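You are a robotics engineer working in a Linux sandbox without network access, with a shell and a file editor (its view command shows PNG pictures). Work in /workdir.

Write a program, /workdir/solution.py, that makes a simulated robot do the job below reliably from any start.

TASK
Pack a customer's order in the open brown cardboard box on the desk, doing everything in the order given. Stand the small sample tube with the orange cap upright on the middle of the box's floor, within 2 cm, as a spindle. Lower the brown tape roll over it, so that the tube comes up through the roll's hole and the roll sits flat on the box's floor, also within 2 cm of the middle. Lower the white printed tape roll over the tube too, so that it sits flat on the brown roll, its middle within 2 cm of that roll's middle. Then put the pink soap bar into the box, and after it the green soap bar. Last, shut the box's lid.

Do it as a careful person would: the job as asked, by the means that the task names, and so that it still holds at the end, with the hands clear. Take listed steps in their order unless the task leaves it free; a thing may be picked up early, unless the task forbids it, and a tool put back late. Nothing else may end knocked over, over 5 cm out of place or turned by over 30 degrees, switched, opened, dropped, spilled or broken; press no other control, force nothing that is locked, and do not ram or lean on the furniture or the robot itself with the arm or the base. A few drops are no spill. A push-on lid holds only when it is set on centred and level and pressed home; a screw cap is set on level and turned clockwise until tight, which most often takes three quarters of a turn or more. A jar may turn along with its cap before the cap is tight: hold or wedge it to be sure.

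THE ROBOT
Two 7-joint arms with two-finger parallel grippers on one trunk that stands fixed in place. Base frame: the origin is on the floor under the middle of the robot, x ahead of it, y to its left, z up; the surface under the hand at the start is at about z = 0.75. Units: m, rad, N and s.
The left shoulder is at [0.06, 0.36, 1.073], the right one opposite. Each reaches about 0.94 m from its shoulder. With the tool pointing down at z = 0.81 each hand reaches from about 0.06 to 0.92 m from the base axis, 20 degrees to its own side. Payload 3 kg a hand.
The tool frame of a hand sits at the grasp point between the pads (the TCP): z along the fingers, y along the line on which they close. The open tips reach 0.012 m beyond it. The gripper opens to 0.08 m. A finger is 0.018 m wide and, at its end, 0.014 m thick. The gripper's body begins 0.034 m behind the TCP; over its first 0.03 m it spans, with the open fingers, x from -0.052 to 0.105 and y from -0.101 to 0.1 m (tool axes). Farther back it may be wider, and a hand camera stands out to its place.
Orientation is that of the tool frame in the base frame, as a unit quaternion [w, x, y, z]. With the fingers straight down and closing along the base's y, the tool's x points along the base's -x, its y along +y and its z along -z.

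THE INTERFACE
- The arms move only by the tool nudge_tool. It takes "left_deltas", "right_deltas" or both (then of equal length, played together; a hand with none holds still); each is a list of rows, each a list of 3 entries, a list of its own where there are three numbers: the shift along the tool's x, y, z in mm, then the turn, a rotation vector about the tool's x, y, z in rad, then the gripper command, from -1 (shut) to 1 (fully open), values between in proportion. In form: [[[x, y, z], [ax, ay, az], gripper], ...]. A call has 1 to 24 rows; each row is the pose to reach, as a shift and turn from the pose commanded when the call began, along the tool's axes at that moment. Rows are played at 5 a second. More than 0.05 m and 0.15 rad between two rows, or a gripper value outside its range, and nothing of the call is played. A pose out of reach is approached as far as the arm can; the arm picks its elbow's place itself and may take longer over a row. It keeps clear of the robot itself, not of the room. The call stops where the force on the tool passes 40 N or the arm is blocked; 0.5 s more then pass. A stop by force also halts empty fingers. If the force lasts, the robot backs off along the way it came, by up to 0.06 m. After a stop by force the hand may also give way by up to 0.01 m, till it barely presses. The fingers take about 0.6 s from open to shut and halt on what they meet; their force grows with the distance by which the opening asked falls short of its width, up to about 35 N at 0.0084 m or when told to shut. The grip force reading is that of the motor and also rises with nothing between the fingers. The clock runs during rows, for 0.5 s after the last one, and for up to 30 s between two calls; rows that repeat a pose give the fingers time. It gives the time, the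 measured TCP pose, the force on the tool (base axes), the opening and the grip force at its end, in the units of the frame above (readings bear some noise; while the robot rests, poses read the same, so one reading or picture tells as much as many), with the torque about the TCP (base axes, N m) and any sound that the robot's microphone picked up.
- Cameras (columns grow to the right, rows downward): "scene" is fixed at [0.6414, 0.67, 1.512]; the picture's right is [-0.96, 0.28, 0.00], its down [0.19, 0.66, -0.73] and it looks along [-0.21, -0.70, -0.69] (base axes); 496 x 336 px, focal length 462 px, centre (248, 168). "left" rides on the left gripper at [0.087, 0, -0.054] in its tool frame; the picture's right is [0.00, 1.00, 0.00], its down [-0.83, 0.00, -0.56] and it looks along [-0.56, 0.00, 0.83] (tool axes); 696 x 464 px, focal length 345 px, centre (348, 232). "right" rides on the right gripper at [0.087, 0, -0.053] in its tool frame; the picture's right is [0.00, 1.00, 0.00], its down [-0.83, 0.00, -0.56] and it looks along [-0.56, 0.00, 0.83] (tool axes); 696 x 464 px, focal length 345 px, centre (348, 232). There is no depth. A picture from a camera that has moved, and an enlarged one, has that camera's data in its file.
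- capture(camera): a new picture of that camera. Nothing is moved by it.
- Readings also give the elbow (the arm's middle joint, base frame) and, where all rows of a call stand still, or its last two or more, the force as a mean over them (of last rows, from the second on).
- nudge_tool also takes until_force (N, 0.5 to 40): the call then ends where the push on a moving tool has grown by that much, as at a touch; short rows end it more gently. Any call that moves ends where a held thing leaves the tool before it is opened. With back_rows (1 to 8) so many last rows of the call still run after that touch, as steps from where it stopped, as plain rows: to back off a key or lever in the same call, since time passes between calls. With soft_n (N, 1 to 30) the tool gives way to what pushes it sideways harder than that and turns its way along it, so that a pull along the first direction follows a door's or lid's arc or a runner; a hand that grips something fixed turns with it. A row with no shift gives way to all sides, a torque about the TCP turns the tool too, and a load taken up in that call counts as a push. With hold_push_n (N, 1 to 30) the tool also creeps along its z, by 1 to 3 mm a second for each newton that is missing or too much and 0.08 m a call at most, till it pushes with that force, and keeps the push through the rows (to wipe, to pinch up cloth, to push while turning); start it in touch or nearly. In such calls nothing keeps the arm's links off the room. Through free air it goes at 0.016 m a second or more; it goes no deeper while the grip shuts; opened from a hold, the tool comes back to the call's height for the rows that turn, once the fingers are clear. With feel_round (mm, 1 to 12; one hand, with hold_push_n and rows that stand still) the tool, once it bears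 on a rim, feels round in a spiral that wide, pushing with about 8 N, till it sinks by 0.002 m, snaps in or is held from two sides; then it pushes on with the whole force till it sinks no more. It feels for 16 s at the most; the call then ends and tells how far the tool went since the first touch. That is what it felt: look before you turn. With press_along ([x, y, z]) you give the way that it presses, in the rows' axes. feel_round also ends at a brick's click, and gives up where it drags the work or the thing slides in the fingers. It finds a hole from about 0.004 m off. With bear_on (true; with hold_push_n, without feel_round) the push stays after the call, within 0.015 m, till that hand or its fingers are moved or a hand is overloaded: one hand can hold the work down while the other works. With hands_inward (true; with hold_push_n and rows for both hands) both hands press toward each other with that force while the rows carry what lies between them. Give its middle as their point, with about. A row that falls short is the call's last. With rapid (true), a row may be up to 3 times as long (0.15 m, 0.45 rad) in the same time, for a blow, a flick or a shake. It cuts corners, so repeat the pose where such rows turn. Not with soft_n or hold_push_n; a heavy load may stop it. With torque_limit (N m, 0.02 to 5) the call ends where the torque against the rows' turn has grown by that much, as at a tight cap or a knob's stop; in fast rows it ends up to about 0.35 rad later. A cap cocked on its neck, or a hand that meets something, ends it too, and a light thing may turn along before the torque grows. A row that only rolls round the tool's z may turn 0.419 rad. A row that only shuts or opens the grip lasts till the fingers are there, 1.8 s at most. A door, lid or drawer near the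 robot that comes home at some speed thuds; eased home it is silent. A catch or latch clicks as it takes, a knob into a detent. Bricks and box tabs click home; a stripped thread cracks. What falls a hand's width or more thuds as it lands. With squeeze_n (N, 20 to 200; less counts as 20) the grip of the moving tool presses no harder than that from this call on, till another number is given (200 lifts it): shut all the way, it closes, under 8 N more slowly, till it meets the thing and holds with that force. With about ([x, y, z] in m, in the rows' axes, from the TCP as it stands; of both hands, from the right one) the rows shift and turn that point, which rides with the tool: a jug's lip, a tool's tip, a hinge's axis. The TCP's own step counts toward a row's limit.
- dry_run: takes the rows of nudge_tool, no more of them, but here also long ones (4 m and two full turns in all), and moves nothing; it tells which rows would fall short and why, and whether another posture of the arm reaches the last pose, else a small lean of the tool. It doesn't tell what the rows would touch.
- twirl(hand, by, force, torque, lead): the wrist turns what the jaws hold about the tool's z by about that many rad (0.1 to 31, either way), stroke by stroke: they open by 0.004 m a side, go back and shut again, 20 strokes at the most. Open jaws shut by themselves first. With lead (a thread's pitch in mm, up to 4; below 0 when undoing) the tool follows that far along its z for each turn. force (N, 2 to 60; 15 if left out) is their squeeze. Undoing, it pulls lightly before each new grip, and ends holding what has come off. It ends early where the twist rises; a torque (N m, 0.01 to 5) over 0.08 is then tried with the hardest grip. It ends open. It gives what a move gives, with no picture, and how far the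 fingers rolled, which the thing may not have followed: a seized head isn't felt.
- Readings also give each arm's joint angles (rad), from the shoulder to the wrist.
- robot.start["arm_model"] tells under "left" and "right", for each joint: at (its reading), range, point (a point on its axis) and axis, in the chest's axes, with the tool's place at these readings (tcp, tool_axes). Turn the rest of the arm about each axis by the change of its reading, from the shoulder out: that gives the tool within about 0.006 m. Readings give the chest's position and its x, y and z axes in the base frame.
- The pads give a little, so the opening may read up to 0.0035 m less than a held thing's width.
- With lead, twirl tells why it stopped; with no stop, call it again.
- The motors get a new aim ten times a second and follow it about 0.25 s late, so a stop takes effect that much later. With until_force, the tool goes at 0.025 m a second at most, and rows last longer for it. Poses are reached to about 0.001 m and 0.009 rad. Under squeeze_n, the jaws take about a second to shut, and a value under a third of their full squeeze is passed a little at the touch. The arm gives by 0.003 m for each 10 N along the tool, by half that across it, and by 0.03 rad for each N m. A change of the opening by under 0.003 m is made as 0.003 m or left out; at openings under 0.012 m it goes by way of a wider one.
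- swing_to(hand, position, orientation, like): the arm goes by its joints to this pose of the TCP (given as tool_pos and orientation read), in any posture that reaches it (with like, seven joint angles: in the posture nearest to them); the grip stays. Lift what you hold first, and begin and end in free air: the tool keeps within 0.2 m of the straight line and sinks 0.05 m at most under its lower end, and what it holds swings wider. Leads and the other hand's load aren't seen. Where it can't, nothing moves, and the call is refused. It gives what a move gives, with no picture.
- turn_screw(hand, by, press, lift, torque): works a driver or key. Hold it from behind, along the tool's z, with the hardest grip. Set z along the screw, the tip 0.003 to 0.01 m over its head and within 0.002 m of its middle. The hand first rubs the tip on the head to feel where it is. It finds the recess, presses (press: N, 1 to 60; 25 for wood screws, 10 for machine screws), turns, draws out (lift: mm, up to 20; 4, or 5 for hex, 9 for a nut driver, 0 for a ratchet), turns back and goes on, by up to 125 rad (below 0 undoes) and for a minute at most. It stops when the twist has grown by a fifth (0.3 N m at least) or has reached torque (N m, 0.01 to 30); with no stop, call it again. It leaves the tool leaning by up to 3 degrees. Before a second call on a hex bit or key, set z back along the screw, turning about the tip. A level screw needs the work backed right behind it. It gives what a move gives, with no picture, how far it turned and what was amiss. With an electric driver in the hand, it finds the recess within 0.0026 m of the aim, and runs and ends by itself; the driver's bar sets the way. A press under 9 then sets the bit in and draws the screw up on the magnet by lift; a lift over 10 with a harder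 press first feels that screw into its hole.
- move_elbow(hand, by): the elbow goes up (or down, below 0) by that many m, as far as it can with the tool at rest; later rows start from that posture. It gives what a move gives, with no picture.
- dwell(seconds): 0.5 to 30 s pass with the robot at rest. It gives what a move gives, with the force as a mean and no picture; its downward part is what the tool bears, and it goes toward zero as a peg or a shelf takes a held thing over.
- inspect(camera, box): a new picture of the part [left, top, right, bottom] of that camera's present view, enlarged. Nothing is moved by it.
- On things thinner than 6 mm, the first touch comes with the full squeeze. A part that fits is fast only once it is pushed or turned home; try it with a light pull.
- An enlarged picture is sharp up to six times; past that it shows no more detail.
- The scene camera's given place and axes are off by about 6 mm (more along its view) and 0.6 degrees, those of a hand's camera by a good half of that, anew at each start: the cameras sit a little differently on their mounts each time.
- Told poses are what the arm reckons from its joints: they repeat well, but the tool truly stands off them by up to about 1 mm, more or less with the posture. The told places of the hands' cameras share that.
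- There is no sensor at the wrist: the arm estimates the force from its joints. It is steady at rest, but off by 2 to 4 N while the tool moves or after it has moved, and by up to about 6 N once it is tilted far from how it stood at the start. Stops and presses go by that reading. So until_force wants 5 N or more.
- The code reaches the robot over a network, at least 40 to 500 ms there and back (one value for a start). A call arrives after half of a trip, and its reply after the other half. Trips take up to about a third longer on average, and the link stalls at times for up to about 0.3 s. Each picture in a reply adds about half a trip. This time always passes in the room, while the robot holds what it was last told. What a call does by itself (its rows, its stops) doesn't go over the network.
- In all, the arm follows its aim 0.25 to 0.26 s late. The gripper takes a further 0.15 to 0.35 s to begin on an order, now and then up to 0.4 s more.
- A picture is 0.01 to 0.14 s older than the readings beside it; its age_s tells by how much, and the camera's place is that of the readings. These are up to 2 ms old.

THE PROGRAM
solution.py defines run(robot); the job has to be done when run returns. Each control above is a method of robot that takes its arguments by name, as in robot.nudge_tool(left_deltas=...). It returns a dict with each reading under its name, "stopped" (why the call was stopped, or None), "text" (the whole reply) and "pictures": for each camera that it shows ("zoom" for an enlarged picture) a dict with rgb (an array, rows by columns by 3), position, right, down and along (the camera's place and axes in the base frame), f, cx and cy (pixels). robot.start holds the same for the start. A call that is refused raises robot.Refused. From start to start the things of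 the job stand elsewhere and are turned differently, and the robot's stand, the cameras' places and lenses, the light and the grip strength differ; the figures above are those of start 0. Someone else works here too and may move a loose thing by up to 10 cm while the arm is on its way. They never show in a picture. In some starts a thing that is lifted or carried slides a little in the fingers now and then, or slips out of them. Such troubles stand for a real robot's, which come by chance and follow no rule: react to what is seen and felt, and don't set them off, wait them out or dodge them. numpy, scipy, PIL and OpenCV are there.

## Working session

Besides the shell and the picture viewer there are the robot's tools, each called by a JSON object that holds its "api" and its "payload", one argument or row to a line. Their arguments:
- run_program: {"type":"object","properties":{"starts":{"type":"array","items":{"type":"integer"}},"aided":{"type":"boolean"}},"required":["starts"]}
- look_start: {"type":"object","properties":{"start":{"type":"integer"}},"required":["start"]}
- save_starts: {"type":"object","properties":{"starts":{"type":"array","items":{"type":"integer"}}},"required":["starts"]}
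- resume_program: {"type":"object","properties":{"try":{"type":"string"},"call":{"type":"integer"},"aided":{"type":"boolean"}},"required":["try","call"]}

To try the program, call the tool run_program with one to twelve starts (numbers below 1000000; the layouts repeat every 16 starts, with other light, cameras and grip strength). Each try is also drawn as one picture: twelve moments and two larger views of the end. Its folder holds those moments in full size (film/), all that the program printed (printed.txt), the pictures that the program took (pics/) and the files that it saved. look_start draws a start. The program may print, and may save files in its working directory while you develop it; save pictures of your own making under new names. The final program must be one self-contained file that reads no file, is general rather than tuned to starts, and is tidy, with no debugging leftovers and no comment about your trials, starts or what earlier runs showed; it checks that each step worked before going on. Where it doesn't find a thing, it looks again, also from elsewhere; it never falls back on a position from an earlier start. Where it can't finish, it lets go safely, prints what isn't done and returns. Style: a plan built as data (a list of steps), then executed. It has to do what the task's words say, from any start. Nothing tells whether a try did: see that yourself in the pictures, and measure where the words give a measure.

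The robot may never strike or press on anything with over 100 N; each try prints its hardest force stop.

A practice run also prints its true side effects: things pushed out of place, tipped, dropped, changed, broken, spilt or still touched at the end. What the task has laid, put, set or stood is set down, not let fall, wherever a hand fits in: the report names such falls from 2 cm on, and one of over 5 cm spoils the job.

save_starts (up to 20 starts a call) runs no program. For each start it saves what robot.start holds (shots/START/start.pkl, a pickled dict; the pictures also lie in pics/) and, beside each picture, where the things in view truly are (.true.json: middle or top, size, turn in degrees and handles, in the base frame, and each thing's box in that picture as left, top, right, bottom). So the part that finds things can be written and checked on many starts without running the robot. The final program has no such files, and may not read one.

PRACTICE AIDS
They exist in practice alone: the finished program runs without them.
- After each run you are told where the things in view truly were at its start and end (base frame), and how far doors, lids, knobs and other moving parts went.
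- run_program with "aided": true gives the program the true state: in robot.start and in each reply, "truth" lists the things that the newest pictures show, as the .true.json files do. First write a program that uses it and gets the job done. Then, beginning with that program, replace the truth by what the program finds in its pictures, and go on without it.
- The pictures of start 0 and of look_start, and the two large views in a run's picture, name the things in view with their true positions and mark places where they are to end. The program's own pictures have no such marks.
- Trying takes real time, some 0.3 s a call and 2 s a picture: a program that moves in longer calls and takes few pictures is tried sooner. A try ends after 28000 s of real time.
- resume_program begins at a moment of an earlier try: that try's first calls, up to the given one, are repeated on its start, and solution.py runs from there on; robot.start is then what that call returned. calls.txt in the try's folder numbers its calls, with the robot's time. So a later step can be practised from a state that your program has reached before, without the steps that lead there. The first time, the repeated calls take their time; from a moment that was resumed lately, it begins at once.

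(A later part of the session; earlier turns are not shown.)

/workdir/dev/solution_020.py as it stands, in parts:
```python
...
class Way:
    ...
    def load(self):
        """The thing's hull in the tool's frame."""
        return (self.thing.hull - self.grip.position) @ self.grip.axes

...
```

{"api": "run_program", "payload": {
  "starts": [100,101,102,103,104,105,106,107,108,109,110,111]
}}

```text
start 100: the program ran to its end; ended at 368 s after 168 calls; force stops 0; side effects: none; picture: runs/020_start100/film.png
truly, at the start (base frame, m): emulsion sample tube middle [0.559, 0.042, 0.788], turned 135.0 degrees; brown tape roll middle [0.535, -0.092, 0.774], turned 73.0 degrees; printed tape roll middle [0.533, 0.176, 0.774], turned -78.0 degrees; unstamped soap bar middle [0.731, 0.146, 0.762], turned 168.0 degrees; toner box middle [0.349, -0.142, 0.806], turned 93.0 degrees; unstamped soap bar middle [0.712, -0.11, 0.762], turned 73.0 degrees; toner box lid middle [0.218, -0.148, 0.94], turned to 120.0 degrees (shut 0.0, open 130.0)
truly, at the end (base frame, m): toner box middle [0.349, -0.142, 0.806], turned 93.0 degrees; toner box lid middle [0.354, -0.141, 0.865], turned to -0.0 degrees (shut 0.0, open 130.0); large white wrapping sheet middle [0.622, 0.455, 0.75], its own corners [[0.765, 0.07, 0.75], [0.836, 0.806, 0.75], [0.478, 0.841, 0.751], [0.407, 0.104, 0.75]], 100% lying open
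truly, parts that move: toner box lid turns from 0 (shut) to 130 (open) degrees: 120 at the start, -0 to 120.1 on the way, -0 at the end; top desk pedestal drawer slides from 0 (shut) to 425 (open) mm: 0 at the start, 0 to 0 on the way, 0 at the end; middle desk pedestal drawer slides from 0 (shut) to 425 (open) mm: 0 at the start, 0 to 0 on the way, 0 at the end
Done: stand the tube on the middle of the box's floor.
Done: lower the brown tape roll over the tube.
Done: lower the white tape roll onto the brown one.
Done: put the pink soap bar into the box.
Done: put the green soap bar into the box.
Done: shut the lid.

start 101: the program ran to its end; ended at 384 s after 188 calls; force stops 0; side effects: none; picture: runs/020_start101/film.png
truly, at the start (base frame, m): emulsion sample tube middle [0.469, -0.086, 0.788], turned -175.0 degrees; brown tape roll middle [0.58, -0.032, 0.774], turned 126.0 degrees; printed tape roll middle [0.51, 0.329, 0.774], turned -153.0 degrees; unstamped soap bar middle [0.726, 0.083, 0.762], turned 121.0 degrees; toner box middle [0.336, -0.139, 0.806], turned 93.0 degrees; unstamped soap bar middle [0.733, -0.032, 0.762], turned 46.0 degrees; toner box lid middle [0.205, -0.146, 0.94], turned to 120.0 degrees (shut 0.0, open 130.0)
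truly, at the end (base frame, m): toner box middle [0.336, -0.139, 0.806], turned 93.0 degrees; toner box lid middle [0.341, -0.139, 0.865], turned to -0.0 degrees (shut 0.0, open 130.0); large white wrapping sheet middle [0.623, 0.452, 0.75], its own corners [[0.768, 0.067, 0.75], [0.837, 0.804, 0.75], [0.478, 0.837, 0.751], [0.41, 0.101, 0.75]], 100% lying open
truly, parts that move: toner box lid turns from 0 (shut) to 130 (open) degrees: 120 at the start, -0 to 120.1 on the way, -0 at the end
Trouble with 'stand the tube on the middle of the box's floor': the box has been moved.
Done: stand the tube on the middle of the box's floor.
Done: lower the brown tape roll over the tube.
Done: lower the white tape roll onto the brown one.
Done: put the pink soap bar into the box.
Done: put the green soap bar into the box.
Done: shut the lid.

start 102: the program ran to its end; ended at 376 s after 162 calls; force stops 0; side effects: none; picture: runs/020_start102/film.png
truly, at the start (base frame, m): emulsion sample tube middle [0.447, -0.019, 0.788], turned -106.0 degrees; toner box top [0.288, -0.098, 0.754], turned 92.0 degrees; brown tape roll middle [0.565, -0.033, 0.774], turned 30.0 degrees; printed tape roll middle [0.544, 0.261, 0.774], turned -14.0 degrees; unstamped soap bar middle [0.705, 0.079, 0.762], turned -93.0 degrees; toner box middle [0.288, -0.098, 0.806], turned 92.0 degrees; unstamped soap bar middle [0.707, -0.083, 0.762], turned 6.0 degrees; toner box lid middle [0.157, -0.102, 0.94], turned to 120.0 degrees (shut 0.0, open 130.0)
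truly, at the end (base frame, m): toner box middle [0.288, -0.098, 0.806], turned 92.0 degrees; toner box lid middle [0.293, -0.098, 0.865], turned to -0.0 degrees (shut 0.0, open 130.0); large white wrapping sheet middle [0.622, 0.455, 0.75], its own corners [[0.766, 0.07, 0.75], [0.837, 0.806, 0.75], [0.478, 0.841, 0.751], [0.408, 0.104, 0.75]], 100% lying open
truly, parts that move: toner box lid turns from 0 (shut) to 130 (open) degrees: 120 at the start, -0 to 120.1 on the way, -0 at the end
Done: stand the tube on the middle of the box's floor.
Done: lower the brown tape roll over the tube.
Done: lower the white tape roll onto the brown one.
Done: put the pink soap bar into the box.
Done: put the green soap bar into the box.
Done: shut the lid.

start 103: the program ran to its end; ended at 396 s after 164 calls; force stops 0; side effects: none; picture: runs/020_start103/film.png
truly, at the start (base frame, m): emulsion sample tube middle [0.575, 0.075, 0.788], turned -162.0 degrees; toner box top [0.317, -0.053, 0.754], turned 88.0 degrees; brown tape roll middle [0.57, -0.034, 0.774], turned 15.0 degrees; printed tape roll middle [0.526, 0.305, 0.774], turned -89.0 degrees; unstamped soap bar middle [0.713, 0.086, 0.762], turned 110.0 degrees; toner box middle [0.317, -0.053, 0.806], turned 88.0 degrees; unstamped soap bar middle [0.741, -0.047, 0.762], turned 59.0 degrees; toner box lid middle [0.186, -0.049, 0.94], turned to 120.0 degrees (shut 0.0, open 130.0)
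truly, at the end (base frame, m): brown tape roll middle [0.316, -0.052, 0.778], turned -17.0 degrees; printed tape roll middle [0.319, -0.053, 0.826], turned -66.0 degrees; unstamped soap bar middle [0.332, -0.149, 0.792], turned -1.0 degrees; toner box middle [0.316, -0.053, 0.806], turned 89.0 degrees; toner box lid middle [0.321, -0.053, 0.865], turned to -0.0 degrees (shut 0.0, open 130.0); large white wrapping sheet middle [0.622, 0.455, 0.75], its own corners [[0.766, 0.07, 0.75], [0.836, 0.806, 0.75], [0.478, 0.841, 0.751], [0.407, 0.104, 0.75]], 100% lying open
truly, parts that move: toner box lid turns from 0 (shut) to 130 (open) degrees: 120 at the start, -0 to 120.1 on the way, -0 at the end
Done: stand the tube on the middle of the box's floor.
Done: lower the brown tape roll over the tube.
Done: lower the white tape roll onto the brown one.
Done: put the pink soap bar into the box.
Done: put the green soap bar into the box.
Done: shut the lid.

start 104: the program ran to its end; ended at 363 s after 190 calls; force stops 0; side effects: none; picture: runs/020_start104/film.png
truly, at the start (base frame, m): emulsion sample tube middle [0.556, 0.038, 0.788], turned -133.0 degrees; toner box top [0.288, -0.098, 0.754], turned 92.0 degrees; brown tape roll middle [0.522, -0.078, 0.774], turned 51.0 degrees; printed tape roll middle [0.517, 0.299, 0.774], turned -66.0 degrees; unstamped soap bar middle [0.687, 0.123, 0.762], turned -78.0 degrees; toner box middle [0.288, -0.098, 0.806], turned 92.0 degrees; unstamped soap bar middle [0.677, -0.073, 0.762], turned -45.0 degrees; toner box lid middle [0.157, -0.102, 0.94], turned to 120.0 degrees (shut 0.0, open 130.0)
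truly, at the end (base frame, m): emulsion sample tube middle [0.288, -0.099, 0.791], turned -60.0 degrees; brown tape roll middle [0.285, -0.092, 0.778], turned 44.0 degrees; printed tape roll middle [0.289, -0.1, 0.826], turned -53.0 degrees; unstamped soap bar middle [0.413, -0.122, 0.776], turned 66.0 degrees; toner box middle [0.288, -0.098, 0.806], turned 92.0 degrees; unstamped soap bar middle [0.677, -0.073, 0.762], turned -45.0 degrees; toner box lid middle [0.157, -0.102, 0.94], turned to 120.1 degrees (shut 0.0, open 130.0); large white wrapping sheet middle [0.622, 0.455, 0.75], its own corners [[0.765, 0.07, 0.75], [0.836, 0.806, 0.75], [0.478, 0.841, 0.751], [0.407, 0.104, 0.75]], 100% lying open
truly, parts that move: toner box lid turns from 0 (shut) to 130 (open) degrees: 120 at the start, 120 to 120.1 on the way, 120.1 at the end
Trouble with 'stand the tube on the middle of the box's floor': the tube slipped out of the fingers.
Done: stand the tube on the middle of the box's floor.
Done: lower the brown tape roll over the tube.
Done: lower the white tape roll onto the brown one.
Trouble with 'put the pink soap bar into the box': the pink soap bar slipped out of the fingers.
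Trouble with 'put the pink soap bar into the box': no hand can get at the pink soap bar.
Trouble with 'put the pink soap bar into the box': no hand can get at the pink soap bar.
Trouble with 'put the pink soap bar into the box': no hand can get at the pink soap bar.
Trouble with 'put the pink soap bar into the box': no hand can get at the pink soap bar.
Trouble with 'put the pink soap bar into the box': no hand can get at the pink soap bar.
Trouble with 'put the pink soap bar into the box': no hand can get at the pink soap bar.
Trouble with 'put the pink soap bar into the box': no hand can get at the pink soap bar.
Not done: put the pink soap bar into the box.
Not done: put the green soap bar into the box.
Not done: shut the lid.

start 105: the program ran to its end; ended at 345 s after 165 calls; force stops 0; side effects: none; picture: runs/020_start105/film.png
truly, at the start (base frame, m): emulsion sample tube middle [0.454, -0.057, 0.788], turned 136.0 degrees; brown tape roll middle [0.572, -0.04, 0.774], turned 7.0 degrees; printed tape roll middle [0.548, 0.325, 0.774], turned -7.0 degrees; unstamped soap bar middle [0.546, 0.145, 0.762], turned 160.0 degrees; toner box middle [0.311, -0.102, 0.806], turned 87.0 degrees; unstamped soap bar middle [0.729, -0.089, 0.762], turned 126.0 degrees; toner box lid middle [0.18, -0.095, 0.94], turned to 120.0 degrees (shut 0.0, open 130.0)
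truly, at the end (base frame, m): toner box middle [0.311, -0.102, 0.806], turned 87.0 degrees; toner box lid middle [0.316, -0.102, 0.865], turned to -0.0 degrees (shut 0.0, open 130.0); large white wrapping sheet middle [0.622, 0.455, 0.75], its own corners [[0.765, 0.07, 0.75], [0.837, 0.806, 0.75], [0.478, 0.841, 0.751], [0.407, 0.104, 0.75]], 100% lying open
truly, parts that move: toner box lid turns from 0 (shut) to 130 (open) degrees: 120 at the start, -0 to 120.1 on the way, -0 at the end
Done: stand the tube on the middle of the box's floor.
Done: lower the brown tape roll over the tube.
Done: lower the white tape roll onto the brown one.
Done: put the pink soap bar into the box.
Done: put the green soap bar into the box.
Done: shut the lid.

start 106: the program ran to its end; ended at 364 s after 177 calls; force stops 0; side effects: toner box was pushed out of place; picture: runs/020_start106/film.png
truly, at the start (base frame, m): emulsion sample tube middle [0.549, 0.054, 0.788], turned 18.0 degrees; toner box top [0.288, -0.098, 0.754], turned 92.0 degrees; brown tape roll middle [0.579, -0.085, 0.774], turned 83.0 degrees; printed tape roll middle [0.523, 0.264, 0.774], turned -93.0 degrees; unstamped soap bar middle [0.661, 0.113, 0.762], turned -166.0 degrees; toner box middle [0.288, -0.098, 0.806], turned 92.0 degrees; unstamped soap bar middle [0.706, -0.026, 0.762], turned -140.0 degrees; toner box lid middle [0.157, -0.102, 0.94], turned to 120.0 degrees (shut 0.0, open 130.0)
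truly, at the end (base frame, m): toner box middle [0.286, -0.032, 0.806], turned 96.0 degrees; unstamped soap bar middle [0.296, 0.067, 0.792], turned 2.0 degrees; toner box lid middle [0.291, -0.032, 0.865], turned to -0.0 degrees (shut 0.0, open 130.0); large white wrapping sheet middle [0.622, 0.456, 0.75], its own corners [[0.765, 0.07, 0.75], [0.836, 0.806, 0.75], [0.478, 0.841, 0.751], [0.407, 0.105, 0.75]], 100% lying open
truly, parts that move: toner box lid turns from 0 (shut) to 130 (open) degrees: 120 at the start, -0 to 121.2 on the way, -0 at the end
Trouble with 'stand the tube on the middle of the box's floor': the tube slipped out of the fingers.
Trouble with 'stand the tube on the middle of the box's floor': no hand can get at the tube.
Done: stand the tube on the middle of the box's floor.
Done: lower the brown tape roll over the tube.
Done: lower the white tape roll onto the brown one.
Done: put the pink soap bar into the box.
Done: put the green soap bar into the box.
Done: shut the lid.

start 107: the program ran to its end; ended at 328 s after 164 calls; force stops 0; side effects: none; picture: runs/020_start107/film.png
truly, at the start (base frame, m): emulsion sample tube middle [0.605, 0.055, 0.788], turned -41.0 degrees; brown tape roll middle [0.479, -0.029, 0.774], turned -78.0 degrees; printed tape roll middle [0.518, 0.288, 0.774], turned -8.0 degrees; unstamped soap bar middle [0.566, 0.175, 0.762], turned -11.0 degrees; toner box middle [0.288, -0.098, 0.806], turned 92.0 degrees; unstamped soap bar middle [0.677, -0.094, 0.762], turned -62.0 degrees; toner box lid middle [0.157, -0.102, 0.94], turned to 120.0 degrees (shut 0.0, open 130.0)
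truly, at the end (base frame, m): toner box middle [0.288, -0.098, 0.806], turned 92.0 degrees; toner box lid middle [0.293, -0.098, 0.865], turned to -0.0 degrees (shut 0.0, open 130.0); large white wrapping sheet middle [0.622, 0.455, 0.75], its own corners [[0.766, 0.07, 0.75], [0.836, 0.806, 0.75], [0.478, 0.841, 0.751], [0.407, 0.104, 0.75]], 100% lying open
truly, parts that move: toner box lid turns from 0 (shut) to 130 (open) degrees: 120 at the start, -0 to 120.1 on the way, -0 at the end
Done: stand the tube on the middle of the box's floor.
Done: lower the brown tape roll over the tube.
Done: lower the white tape roll onto the brown one.
Done: put the pink soap bar into the box.
Done: put the green soap bar into the box.
Done: shut the lid.

start 108: the program ran to its end; ended at 311 s after 167 calls; force stops 0; side effects: none; picture: runs/020_start108/film.png
truly, at the start (base frame, m): emulsion sample tube middle [0.507, 0.07, 0.788], turned 86.0 degrees; brown tape roll middle [0.577, -0.088, 0.774], turned -54.0 degrees; printed tape roll middle [0.507, 0.193, 0.774], turned -157.0 degrees; unstamped soap bar middle [0.725, 0.078, 0.762], turned -30.0 degrees; toner box middle [0.288, -0.098, 0.806], turned 92.0 degrees; unstamped soap bar middle [0.75, -0.038, 0.762], turned 172.0 degrees; toner box lid middle [0.157, -0.102, 0.94], turned to 120.0 degrees (shut 0.0, open 130.0)
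truly, at the end (base frame, m): toner box middle [0.288, -0.098, 0.806], turned 92.0 degrees; toner box lid middle [0.293, -0.098, 0.865], turned to -0.0 degrees (shut 0.0, open 130.0); large white wrapping sheet middle [0.622, 0.455, 0.75], its own corners [[0.766, 0.069, 0.75], [0.837, 0.806, 0.75], [0.478, 0.841, 0.751], [0.407, 0.104, 0.75]], 100% lying open
truly, parts that move: toner box lid turns from 0 (shut) to 130 (open) degrees: 120 at the start, -0 to 120.1 on the way, -0 at the end
Done: stand the tube on the middle of the box's floor.
Done: lower the brown tape roll over the tube.
Done: lower the white tape roll onto the brown one.
Done: put the pink soap bar into the box.
Done: put the green soap bar into the box.
Done: shut the lid.

start 109: the program ran to its end; ended at 332 s after 171 calls; force stops 0; side effects: none; picture: runs/020_start109/film.png
truly, at the start (base frame, m): emulsion sample tube middle [0.564, -0.073, 0.788], turned -74.0 degrees; brown tape roll middle [0.462, -0.064, 0.774], turned -11.0 degrees; printed tape roll middle [0.513, 0.242, 0.774], turned -27.0 degrees; unstamped soap bar middle [0.733, 0.144, 0.762], turned 179.0 degrees; toner box middle [0.288, -0.098, 0.806], turned 92.0 degrees; unstamped soap bar middle [0.684, -0.032, 0.762], turned -28.0 degrees; toner box lid middle [0.157, -0.102, 0.94], turned to 120.0 degrees (shut 0.0, open 130.0)
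truly, at the end (base frame, m): toner box middle [0.288, -0.098, 0.806], turned 92.0 degrees; toner box lid middle [0.293, -0.097, 0.865], turned to -0.0 degrees (shut 0.0, open 130.0); large white wrapping sheet middle [0.622, 0.455, 0.75], its own corners [[0.766, 0.07, 0.75], [0.836, 0.806, 0.75], [0.478, 0.841, 0.751], [0.407, 0.104, 0.75]], 100% lying open
truly, parts that move: toner box lid turns from 0 (shut) to 130 (open) degrees: 120 at the start, -0 to 120.1 on the way, -0 at the end
Done: stand the tube on the middle of the box's floor.
Done: lower the brown tape roll over the tube.
Done: lower the white tape roll onto the brown one.
Done: put the pink soap bar into the box.
Done: put the green soap bar into the box.
Done: shut the lid.

start 110: the program ran to its end; ended at 364 s after 168 calls; force stops 0; side effects: none; picture: runs/020_start110/film.png
truly, at the start (base frame, m): emulsion sample tube middle [0.542, 0.029, 0.788], turned -58.0 degrees; brown tape roll middle [0.549, -0.093, 0.774], turned -166.0 degrees; printed tape roll middle [0.542, 0.258, 0.774], turned 91.0 degrees; unstamped soap bar middle [0.714, 0.076, 0.762], turned -141.0 degrees; toner box middle [0.288, -0.098, 0.806], turned 92.0 degrees; unstamped soap bar middle [0.711, -0.094, 0.762], turned 124.0 degrees; toner box lid middle [0.157, -0.102, 0.94], turned to 120.0 degrees (shut 0.0, open 130.0)
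truly, at the end (base frame, m): toner box middle [0.288, -0.098, 0.806], turned 92.0 degrees; toner box lid middle [0.293, -0.098, 0.865], turned to -0.0 degrees (shut 0.0, open 130.0); large white wrapping sheet middle [0.622, 0.455, 0.75], its own corners [[0.766, 0.07, 0.75], [0.836, 0.806, 0.75], [0.478, 0.841, 0.751], [0.407, 0.104, 0.75]], 100% lying open
truly, parts that move: toner box lid turns from 0 (shut) to 130 (open) degrees: 120 at the start, -0 to 120.1 on the way, -0 at the end
Done: stand the tube on the middle of the box's floor.
Done: lower the brown tape roll over the tube.
Done: lower the white tape roll onto the brown one.
Done: put the pink soap bar into the box.
Done: put the green soap bar into the box.
Done: shut the lid.

start 111: the program ran to its end; ended at 391 s after 166 calls; force stops 0; side effects: none; picture: runs/020_start111/film.png
truly, at the start (base frame, m): emulsion sample tube middle [0.641, -0.068, 0.788], turned 138.0 degrees; brown tape roll middle [0.474, -0.08, 0.774], turned -47.0 degrees; printed tape roll middle [0.528, 0.37, 0.774], turned 97.0 degrees; unstamped soap bar middle [0.536, 0.193, 0.762], turned -141.0 degrees; toner box middle [0.288, -0.098, 0.806], turned 92.0 degrees; unstamped soap bar middle [0.715, -0.032, 0.762], turned 96.0 degrees; toner box lid middle [0.157, -0.102, 0.94], turned to 120.0 degrees (shut 0.0, open 130.0)
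truly, at the end (base frame, m): toner box middle [0.288, -0.098, 0.806], turned 92.0 degrees; toner box lid middle [0.293, -0.098, 0.865], turned to -0.0 degrees (shut 0.0, open 130.0); large white wrapping sheet middle [0.622, 0.455, 0.75], its own corners [[0.766, 0.07, 0.75], [0.837, 0.806, 0.75], [0.478, 0.841, 0.751], [0.407, 0.104, 0.75]], 100% lying open
truly, parts that move: toner box lid turns from 0 (shut) to 130 (open) degrees: 120 at the start, -0 to 120.1 on the way, -0 at the end
Done: stand the tube on the middle of the box's floor.
Done: lower the brown tape roll over the tube.
Done: lower the white tape roll onto the brown one.
Done: put the pink soap bar into the box.
Done: put the green soap bar into the box.
Done: shut the lid.
```

View /workdir/runs/020_start106/film.png

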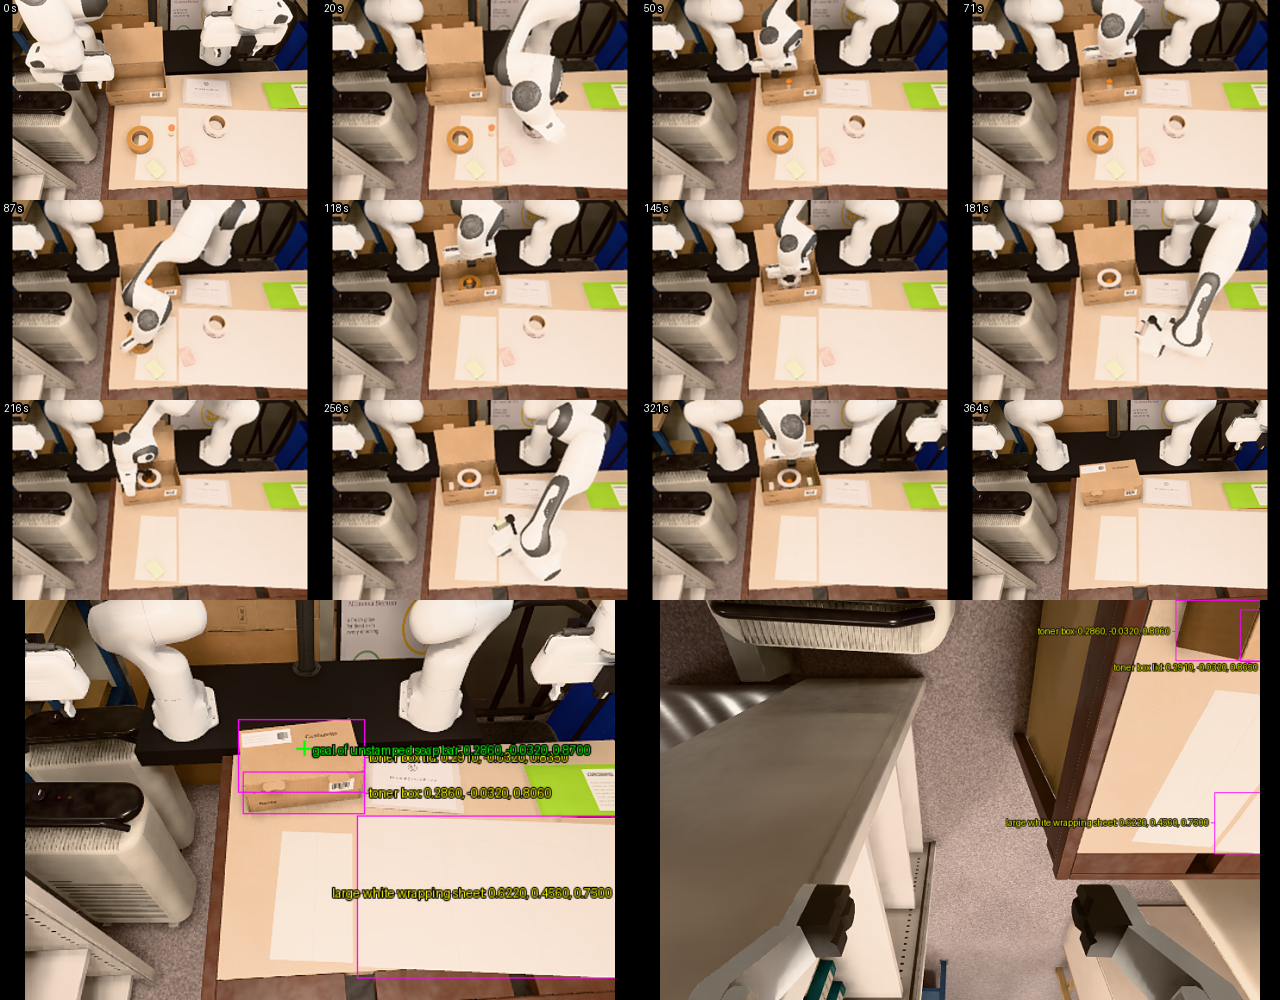

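View /workdir/runs/020_start104/film.png

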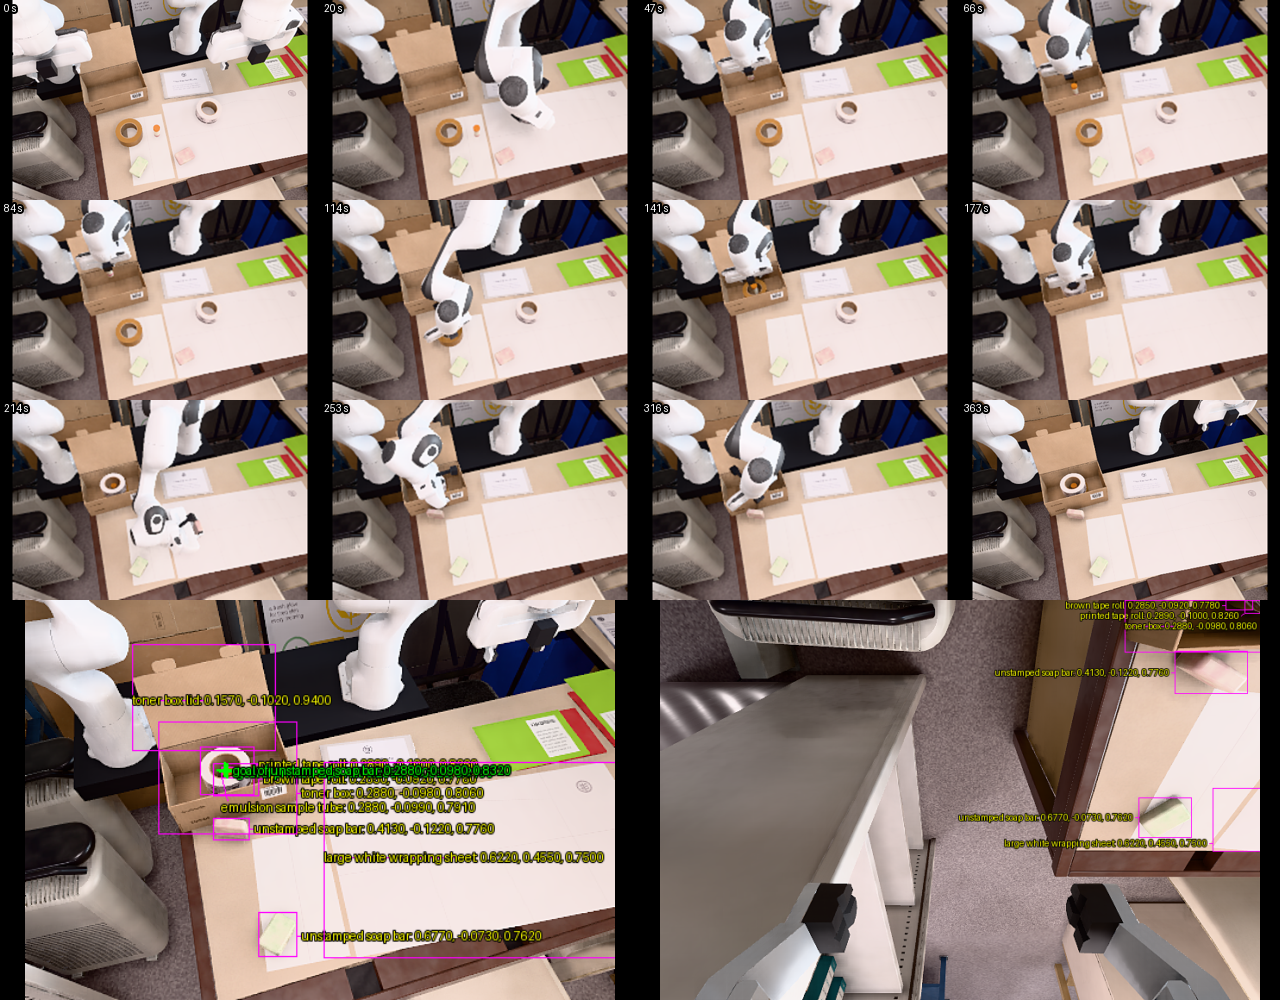

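```bash
cd /workdir && ls runs/020_start106 runs/020_start106/pics | head -80; head -60 runs/020_start106/calls.txt | cut -c1-220
```

```text
runs/020_start106:
calls.txt
film
film.png
pics
printed.txt
solution.py

runs/020_start106/pics:
000_left.json
000_left.png
000_right.json
000_right.png
000_scene.json
000_scene.png
005_right.json
005_right.png
009_right.json
009_right.png
014_left.json
014_left.png
018_left.json
018_left.png
036_left.json
036_left.png
040_left.json
040_left.png
044_left.json
044_left.png
048_left.json
048_left.png
059_left.json
059_left.png
061_left.json
061_left.png
072_left.json
072_left.png
076_left.json
076_left.png
086_left.json
086_left.png
088_left.json
088_left.png
099_left.json
099_left.png
103_left.json
103_left.png
121_left.json
121_left.png
131_left.json
131_left.png
141_left.json
141_left.png
145_left.json
145_left.png
148_left.json
148_left.png
167_right.json
167_right.png
176_right.json
176_right.png
186_right.json
186_right.png
190_right.json
190_right.png
195_right.json
195_right.png
199_right.json
199_right.png
210_right.json
210_right.png
1 2.6 s nudge_tool
2 2.9 s dry_run
3 5.5 s nudge_tool
4 5.7 s capture
5 9.5 s dry_run
6 12.2 s nudge_tool
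7 12.5 s capture
8 16.3 s nudge_tool
9 16.5 s dry_run
10 20.2 s nudge_tool
11 20.5 s capture
12 29.4 s dry_run
13 32.1 s nudge_tool
14 32.3 s capture
15 34.8 s dry_run
16 39.3 s nudge_tool
17 40.8 s nudge_tool
18 43.2 s nudge_tool
19 44.1 s nudge_tool
20 45.5 s nudge_tool
21 49.9 s nudge_tool
22 51.3 s nudge_tool
23 52.5 s nudge_tool
24 53.8 s nudge_tool
25 56.1 s dwell
26 56.4 s dry_run
27 58.0 s nudge_tool
28 58.2 s capture
29 65.4 s dry_run
30 66.9 s nudge_tool
31 67.2 s capture
32 69.1 s dry_run
33 70.8 s nudge_tool
34 71.1 s capture
35 75.9 s dry_run
36 80.2 s nudge_tool
37 80.5 s capture
38 81.7 s dry_run
39 85.3 s nudge_tool
40 87.0 s nudge_tool
41 88.5 s nudge_tool
42 89.4 s nudge_tool
43 90.8 s nudge_tool
44 94.3 s nudge_tool
45 94.6 s capture
46 96.6 s nudge_tool
47 96.8 s capture
48 105.5 s nudge_tool
49 107.4 s nudge_tool
50 108.8 s nudge_tool
51 110.0 s nudge_tool
52 111.5 s nudge_tool
53 112.8 s nudge_tool
54 113.1 s dry_run
55 115.0 s nudge_tool
56 115.3 s capture
57 117.5 s dry_run
58 120.7 s nudge_tool
59 120.9 s capture
60 122.3 s dry_run
```

```bash
cd /workdir && cat > solution.py <<'EOF'
import numpy as np
def show(o):
    print(o["t"], [(t["name"][:9], t.get("centre"), t.get("yaw"), t.get("tilt")) for t in o["truth"] if "centre" in t and ("box" in t["name"] or "tube" in t["name"])])
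def run(robot):
    print(robot.start["text"][:900])
    for i in range(3):
        show(robot.capture(camera="scene"))
    robot.capture(camera="left")
EOF
python3 - <<'EOF'
import cv2, numpy as np
ims=[cv2.imread(f'/workdir/runs/020_start106/pics/{n}.png') for n in ('005_right','018_left','036_left','040_left')]
cv2.imwrite('/tmp/z.png', np.vstack([np.hstack(ims[:2]),np.hstack(ims[2:])]))
EOF
```

```text
(no output)
```

{"api": "resume_program", "payload": {
  "try": "020_start106",
  "call": 20,
  "aided": true
}}

```text
start 106: the program crashed; ended at 46 s after 1 calls; force stops 0; side effects: test tube is still touched; picture: runs/021_start106/film.png
truly, at the start (base frame, m): emulsion sample tube middle [0.549, 0.054, 0.788], turned 18.0 degrees; toner box top [0.288, -0.098, 0.754], turned 92.0 degrees; brown tape roll middle [0.579, -0.085, 0.774], turned 83.0 degrees; printed tape roll middle [0.523, 0.264, 0.774], turned -93.0 degrees; unstamped soap bar middle [0.661, 0.113, 0.762], turned -166.0 degrees; toner box middle [0.288, -0.098, 0.806], turned 92.0 degrees; unstamped soap bar middle [0.706, -0.026, 0.762], turned -140.0 degrees; toner box lid middle [0.157, -0.102, 0.94], turned to 120.0 degrees (shut 0.0, open 130.0)
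truly, at the end (base frame, m): emulsion sample tube middle [0.549, 0.054, 0.838], turned 18.0 degrees; toner box top [0.288, -0.098, 0.754], turned 92.0 degrees; brown tape roll middle [0.579, -0.085, 0.774], turned 83.0 degrees; printed tape roll middle [0.523, 0.264, 0.774], turned -93.0 degrees; unstamped soap bar middle [0.661, 0.113, 0.762], turned -166.0 degrees; toner box middle [0.288, -0.098, 0.806], turned 92.0 degrees; unstamped soap bar middle [0.706, -0.026, 0.762], turned -140.0 degrees; toner box lid middle [0.157, -0.102, 0.94], turned to 120.0 degrees (shut 0.0, open 130.0); wrapping paper offcut middle [0.6, -0.012, 0.75], its own corners [[0.741, -0.111, 0.75], [0.757, 0.059, 0.75], [0.459, 0.087, 0.75], [0.443, -0.082, 0.75]], 100% lying open; certificate holder middle [0.318, 0.26, 0.752], turned 82.0 degrees; top desk pedestal drawer middle [0.63, -0.005, 0.483], slid to 0.0 (shut 0.0, open 0.425); large white wrapping sheet middle [0.622, 0.455, 0.75], its own corners [[0.766, 0.07, 0.75], [0.836, 0.806, 0.75], [0.478, 0.841, 0.751], [0.407, 0.104, 0.75]], 100% lying open
truly, parts that move: toner box lid turns from 0 (shut) to 130 (open) degrees: 120 at the start, 120 to 120 on the way, 120 at the end; top desk pedestal drawer slides from 0 (shut) to 425 (open) mm: 0 at the start, 0 to 0 on the way, 0 at the end
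t: 45.5
left_tool_pos: [0.5512, 0.0536, 0.8642]
left_orientation: [-0.123, 0.364, 0.922, 0.048]
left_force: [1.2, 0.2, -1.0]
left_wrist_torque: [0.06, -0.11, -0.09]
left_grip_width: 0.0291
left_gripper_force: 23.0
left_joint angles: [0.454, 0.504, 0.126, 1.885, -0.126, 1.021, -0.099]
left_elbow: [0.2569, 0.2522, 1.3099]
right_tool_pos: [0.4204, -0.4595, 1.1526]
right_orientation: [-0.002, -0.001, 1.0, -0.004]
right_force: [0.3, -0.5, 1.8]
right_wrist_torque: [-0.03, -0.01, -0.03]
right_grip_width: 0.0801
right_gripper_force: 0.0
right_joint angles: [0.002, -0.602, -0.216, 2.423, -0.134, 1.312, -0.147]
right_elbow: [-0.052, -0.378, 1.379]
left joints allow a turn about the tool's z of: [4.014, -2.793]
chest position: [0.0001, -0.0, 1.073]
chest axes: [[1.0, 0.0, -0.0001], [0.0, 1.0, 0.0], [0.0001, 0.0, 1.0]]
Traceback (most recent call last):
  File "solution.py", line 7, in run
    show(robot.capture(camera="scene"))
    ~~~~^^^^^^^^^^^^^^^^^^^^^^^^^^^^^^^
  File "solution.py", line 3, in show
    print(o["t"], [(t["name"][:9], t.get("centre"), t.get("yaw"), t.get("tilt")) for t in o["truth"] if "centre" in t and ("box" in t["name"] or "tube" in t["name"])])
          ~^^^^^
KeyError: 't'
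```

{"api": "resume_program", "payload": {
  "try": "020_start106",
  "call": 21,
  "aided": true
}}

```text
start 106: the program crashed; ended at 51 s after 1 calls; force stops 0; side effects: test tube is still touched; picture: runs/022_start106/film.png
truly, at the start (base frame, m): emulsion sample tube middle [0.549, 0.054, 0.788], turned 18.0 degrees; toner box top [0.288, -0.098, 0.754], turned 92.0 degrees; brown tape roll middle [0.579, -0.085, 0.774], turned 83.0 degrees; printed tape roll middle [0.523, 0.264, 0.774], turned -93.0 degrees; unstamped soap bar middle [0.661, 0.113, 0.762], turned -166.0 degrees; toner box middle [0.288, -0.098, 0.806], turned 92.0 degrees; unstamped soap bar middle [0.706, -0.026, 0.762], turned -140.0 degrees; toner box lid middle [0.157, -0.102, 0.94], turned to 120.0 degrees (shut 0.0, open 130.0)
truly, at the end (base frame, m): emulsion sample tube middle [0.288, -0.097, 0.921], turned 63.0 degrees; toner box top [0.288, -0.098, 0.754], turned 92.0 degrees; brown tape roll middle [0.579, -0.085, 0.774], turned 83.0 degrees; printed tape roll middle [0.523, 0.264, 0.774], turned -93.0 degrees; unstamped soap bar middle [0.661, 0.113, 0.762], turned -166.0 degrees; toner box middle [0.288, -0.098, 0.806], turned 92.0 degrees; unstamped soap bar middle [0.706, -0.026, 0.762], turned -140.0 degrees; toner box lid middle [0.157, -0.102, 0.94], turned to 120.0 degrees (shut 0.0, open 130.0); wrapping paper offcut middle [0.6, -0.012, 0.75], its own corners [[0.741, -0.111, 0.75], [0.757, 0.059, 0.75], [0.459, 0.087, 0.75], [0.443, -0.082, 0.75]], 100% lying open; certificate holder middle [0.318, 0.26, 0.752], turned 82.0 degrees
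truly, parts that move: toner box lid turns from 0 (shut) to 130 (open) degrees: 120 at the start, 120 to 120 on the way, 120 at the end; top desk pedestal drawer slides from 0 (shut) to 425 (open) mm: 0 at the start, 0 to 0 on the way, 0 at the end
t: 50.2
left_tool_pos: [0.2906, -0.0969, 0.9478]
left_orientation: [-0.13, -0.014, 0.991, -0.004]
left_force: [-0.2, -1.0, -0.7]
left_wrist_torque: [0.44, 0.04, 0.05]
left_grip_width: 0.0291
left_gripper_force: 23.0
left_joint angles: [0.723, 0.131, 0.323, 2.238, 0.241, 0.918, 0.913]
left_elbow: [0.1319, 0.2622, 1.3759]
right_tool_pos: [0.4204, -0.4595, 1.1526]
right_orientation: [-0.002, -0.001, 1.0, -0.004]
right_force: [0.2, -1.8, 1.8]
right_wrist_torque: [0.16, -0.1, -0.06]
right_grip_width: 0.0801
right_gripper_force: 0.0
right_joint angles: [0.002, -0.602, -0.216, 2.423, -0.134, 1.312, -0.147]
right_elbow: [-0.052, -0.378, 1.379]
left joints allow a turn about the tool's z of: [4.538, -1.047]
chest position: [0.0001, -0.0001, 1.073]
chest axes: [[1.0, 0.0, -0.0001], [0.0, 1.0, 0.0001], [0.0001, -0.0001, 1.0]]
Traceback (most recent call last):
  File "solution.py", line 7, in run
    show(robot.capture(camera="scene"))
    ~~~~^^^^^^^^^^^^^^^^^^^^^^^^^^^^^^^
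  File "solution.py", line 3, in show
    print(o["t"], [(t["name"][:9], t.get("centre"), t.get("yaw"), t.get("tilt")) for t in o["truth"] if "centre" in t and ("box" in t["name"] or "tube" in t["name"])])
          ~^^^^^
KeyError: 't'
```

View /tmp/z.png

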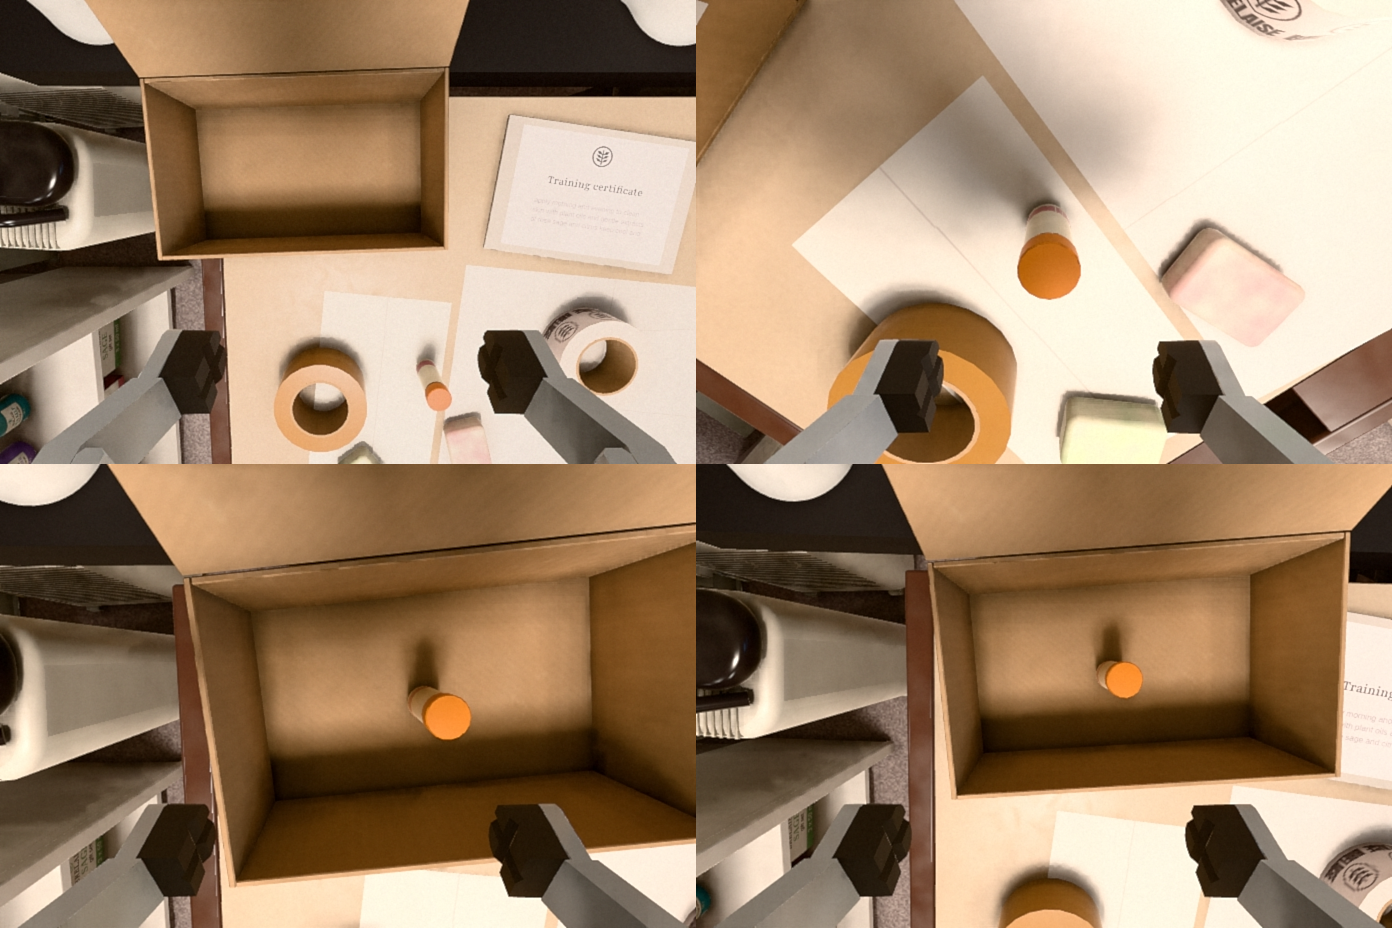

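```bash
cd /workdir && cp dev/solution_020.py solution.py; ls runs/020_start106/film; sed -n '/way tube/,/Done/p' runs/017_start57/log.txt | cut -c1-200 | head -40; cat > dev/moved.py <<'EOF'
import pickle, glob, numpy as np, sys
for run in sorted(glob.glob('/workdir/runs/0*')):
    last={}
    for f in sorted(glob.glob(run+'/v*.pkl')):
        d=pickle.load(open(f,'rb'))
        T=d.get('truth') or (d.get('state') or {}).get('truth') or []
        for t in T:
            if 'centre' not in t: continue
            n=t['name']
            if n=='toner box':
                c=np.array(t['centre'])
                if n in last and np.linalg.norm(c-last[n])>0.008: print(run.split('/')[-1], f.split('/')[-1], 'box', last[n], '->', c, t['yaw'])
                last[n]=c
EOF
python3 dev/moved.py
```

```text
00_0s.png
01_20s.png
02_50s.png
03_71s.png
04_87s.png
05_118s.png
06_145s.png
07_181s.png
08_216s.png
09_256s.png
10_321s.png
11_364s.png
  [28] way tube left grip [ 0.455 -0.055  0.815] -3/15 -> [ 0.313 -0.1    0.819] -3/15 cpu 0.1
    v4 brown upr r=0.008 s=0.70 [ 0.573 -0.039] yaw 0 err [1.3 0.9] z [0.75, 0.798] tilt 0
    v4 brown upr r=0.110 s=0.70 [ 0.573 -0.039] yaw 0 err [1.3 0.9] z [0.75, 0.798] tilt 0
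    v4 pink  lyi r=0.008 s=0.55 [0.547 0.148] yaw 161 err [1.1 2.7] z [0.75, 0.774] tilt 0
    v4 pink  lyi r=0.110 s=0.55 [0.547 0.148] yaw 161 err [1.1 2.7] z [0.75, 0.774] tilt 0
    v4 tube upr r=0.008 s=0.64 [ 0.454 -0.057] yaw 0 err [0.  0.2] z [0.75, 0.825] tilt 0
    v4 tube upr r=0.110 s=0.64 [ 0.454 -0.057] yaw 0 err [0.  0.2] z [0.75, 0.825] tilt 0
  [38] way tube left grip [ 0.454 -0.057  0.815] -3/15 -> [ 0.313 -0.1    0.819] -3/15 cpu 0.1
    [50] l [ 0.4542 -0.0569  0.8153] w=0.0283 F=[-0.8, -0.1, -0.3]  
    [51] l [ 0.4543 -0.0569  0.8155] w=0.0283 F=[-1.0, -0.4, -0.9]  
Dropping the tube at row 6 of 16
Trouble with 'stand the tube on the middle of the box's floor': the tube slipped out of the fingers.
    [56] l [ 0.3398 -0.0916  0.8944] w=0.0404 F=[0.0, 1.4, -0.7]  
    v5 box upr r=0.130 s=0.67 [ 0.282 -0.095] yaw -2 err [0.9 1. ] z [0.75, 0.863] tilt 0
    v6 box upr r=0.130 s=0.65 [ 0.282 -0.095] yaw -2 err [0.7 1.2] z [0.75, 0.863] tilt 0
    v6 tube upr r=0.140 s=0.27 [0.302 0.001] yaw 0 err [-134.8   82.2] z [0.743, 0.785] tilt 89
    v7 box upr r=0.130 s=0.69 [ 0.282 -0.095] yaw -2 err [1.1 1.4] z [0.75, 0.863] tilt 0
    v7 tube upr r=0.140 s=0.22 [0.231 0.008] yaw 0 err [-206.    88.6] z [0.743, 0.785] tilt 89
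    v8 tube lyi r=0.250 s=0.45 [ 0.465 -0.08 ] yaw -1 err [27.8  1. ] z [0.743, 0.785] tilt 89
  [84] way tube left grip [ 0.443 -0.08   0.773] 178/0 -> [0.662 0.119 0.773] 0/0 cpu 1.8
    v9 tube lyi r=0.008 s=0.50 [ 0.466 -0.081] yaw -1 err [28.7 -0.3] z [0.743, 0.785] tilt 89
    v9 tube lyi r=0.110 s=0.50 [ 0.466 -0.081] yaw -1 err [28.7 -0.3] z [0.743, 0.785] tilt 89
    [104] move_elbow [0.55, 0.449, 0.302, 2.098, -0.223, 0.62, -2.162] [0.224, 0.2299, 1.3239] None
  [104] way tube left grip [ 0.444 -0.081  0.773] 178/0 -> [0.662 0.119 0.773] 0/0 cpu 1.3
    [112] l [ 0.4438 -0.0807  0.7729] w=0.0255 F=[-1.6, -0.7, -1.0]  
    [112] l [ 0.4438 -0.0807  0.7729] w=0.0255 F=[-1.6, -0.9, -1.1]  
    [125] l [0.662  0.1186 0.7729] w=0.0255 F=[-0.7, -1.7, 0.9] stopped in row 7 (left hand): the force on th 
    [126] l [0.6619 0.1186 0.7729] w=0.0394 F=[-0.7, -1.6, 0.4]  
  [129] way tube left grip [0.643 0.119 0.768] 0/-15 -> [0.563 0.055 0.813] 30/75 cpu 0.3
    v10 green lyi r=0.008 s=0.38 [ 0.727 -0.085] yaw 127 err [-1.8  3.9] z [0.75, 0.774] tilt 0
    v10 green lyi r=0.110 s=0.38 [ 0.727 -0.085] yaw 127 err [-1.8  3.9] z [0.75, 0.774] tilt 0
    v10 tube lyi r=0.008 s=0.37 [0.641 0.119] yaw 181 err [-28.3  -0. ] z [0.743, 0.785] tilt 89
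    v10 tube lyi r=0.110 s=0.37 [0.641 0.119] yaw 181 err [-28.3  -0. ] z [0.743, 0.785] tilt 89
  [131] way tube left grip [0.644 0.119 0.768] 1/-15 -> [0.563 0.055 0.813] 30/75 cpu 0.3
    [140] l [0.6446 0.1195 0.7681] w=0.0274 F=[-2.1, 0.8, -2.1]  
    [141] l [0.6447 0.1195 0.7681] w=0.0274 F=[-1.9, 0.7, -2.1]  
    [150] l [0.564  0.0552 0.8125] w=0.0274 F=[-1.2, 0.8, -1.6] stopped in row 7 (left hand): the force on th 
    [152] l [0.564  0.0551 0.8124] w=0.0394 F=[-1.1, 1.0, -1.8]  
  [154] way tube left grip [0.56  0.053 0.815] 88/15 -> [ 0.282 -0.095  0.819] -2/15 cpu 0.2
    v11 brown upr r=0.008 s=0.82 [ 0.572 -0.04 ] yaw 0 err [0.2 0.1] z [0.75, 0.798] tilt 0
014_start36 v022.pkl box [ 0.349 -0.142  0.806] -> [ 0.357 -0.147  0.806] 95.0
014_start41 v019.pkl box [ 0.311 -0.102  0.806] -> [ 0.346 -0.111  0.807] 86.0
014_start41 v020.pkl box [ 0.346 -0.111  0.807] -> [ 0.38  -0.108  0.807] 88.0
014_start41 v024.pkl box [ 0.38  -0.108  0.807] -> [ 0.404 -0.107  0.815] 89.0
014_start41 v025.pkl box [ 0.404 -0.107  0.815] -> [ 0.438 -0.116  0.807] 89.0
016_start51 v031.pkl box [ 0.306 -0.032  0.806] -> [ 0.294 -0.031  0.806] 88.0
017_start57 v004.pkl box [ 0.311 -0.102  0.806] -> [ 0.281 -0.096  0.806] 88.0
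```

```bash
cd /workdir && python3 - <<'EOF'
import cv2, numpy as np
ims=[cv2.imread(f'/workdir/runs/020_start106/film/{n}.png') for n in ('01_20s','02_50s','03_71s')]+[cv2.imread(sorted(__import__('glob').glob('/workdir/runs/022_start106/film/*.png'))[-1])]
print([i.shape for i in ims])
h,w=ims[0].shape[:2]
ims=[cv2.resize(i[:int(h*0.62),int(w*0.2):int(w*0.7)],None,fx=2.2*496/w*1.3,fy=2.2*496/w*1.3,interpolation=cv2.INTER_CUBIC) for i in ims]
cv2.imwrite('/tmp/z.png', np.vstack([np.hstack(ims[:2]),np.hstack(ims[2:])]))
EOF
cat runs/020_start106/printed.txt; sed -n 15,40p runs/020_start104/calls.txt
```

```text
[(400, 640, 3), (400, 640, 3), (400, 640, 3), (400, 640, 3)]
Trouble with 'stand the tube on the middle of the box's floor': the tube slipped out of the fingers.
Trouble with 'stand the tube on the middle of the box's floor': no hand can get at the tube.
Done: stand the tube on the middle of the box's floor.
Done: lower the brown tape roll over the tube.
Done: lower the white tape roll onto the brown one.
Done: put the pink soap bar into the box.
Done: put the green soap bar into the box.
Done: shut the lid.
15 32.5 s dry_run
16 36.3 s nudge_tool
17 37.9 s nudge_tool
18 39.6 s nudge_tool
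19 40.6 s nudge_tool
20 42.0 s nudge_tool
21 46.8 s nudge_tool
22 47.9 s nudge_tool
23 48.2 s capture
24 51.9 s nudge_tool
25 53.4 s nudge_tool
26 54.6 s nudge_tool
27 56.0 s nudge_tool
28 58.2 s dwell
29 58.5 s dry_run
30 60.1 s nudge_tool
31 60.4 s capture
32 66.1 s dry_run
33 68.2 s nudge_tool
34 68.5 s capture
35 71.5 s dry_run
36 75.3 s nudge_tool
37 77.1 s nudge_tool
38 78.6 s nudge_tool
39 79.7 s nudge_tool
40 81.1 s nudge_tool
```

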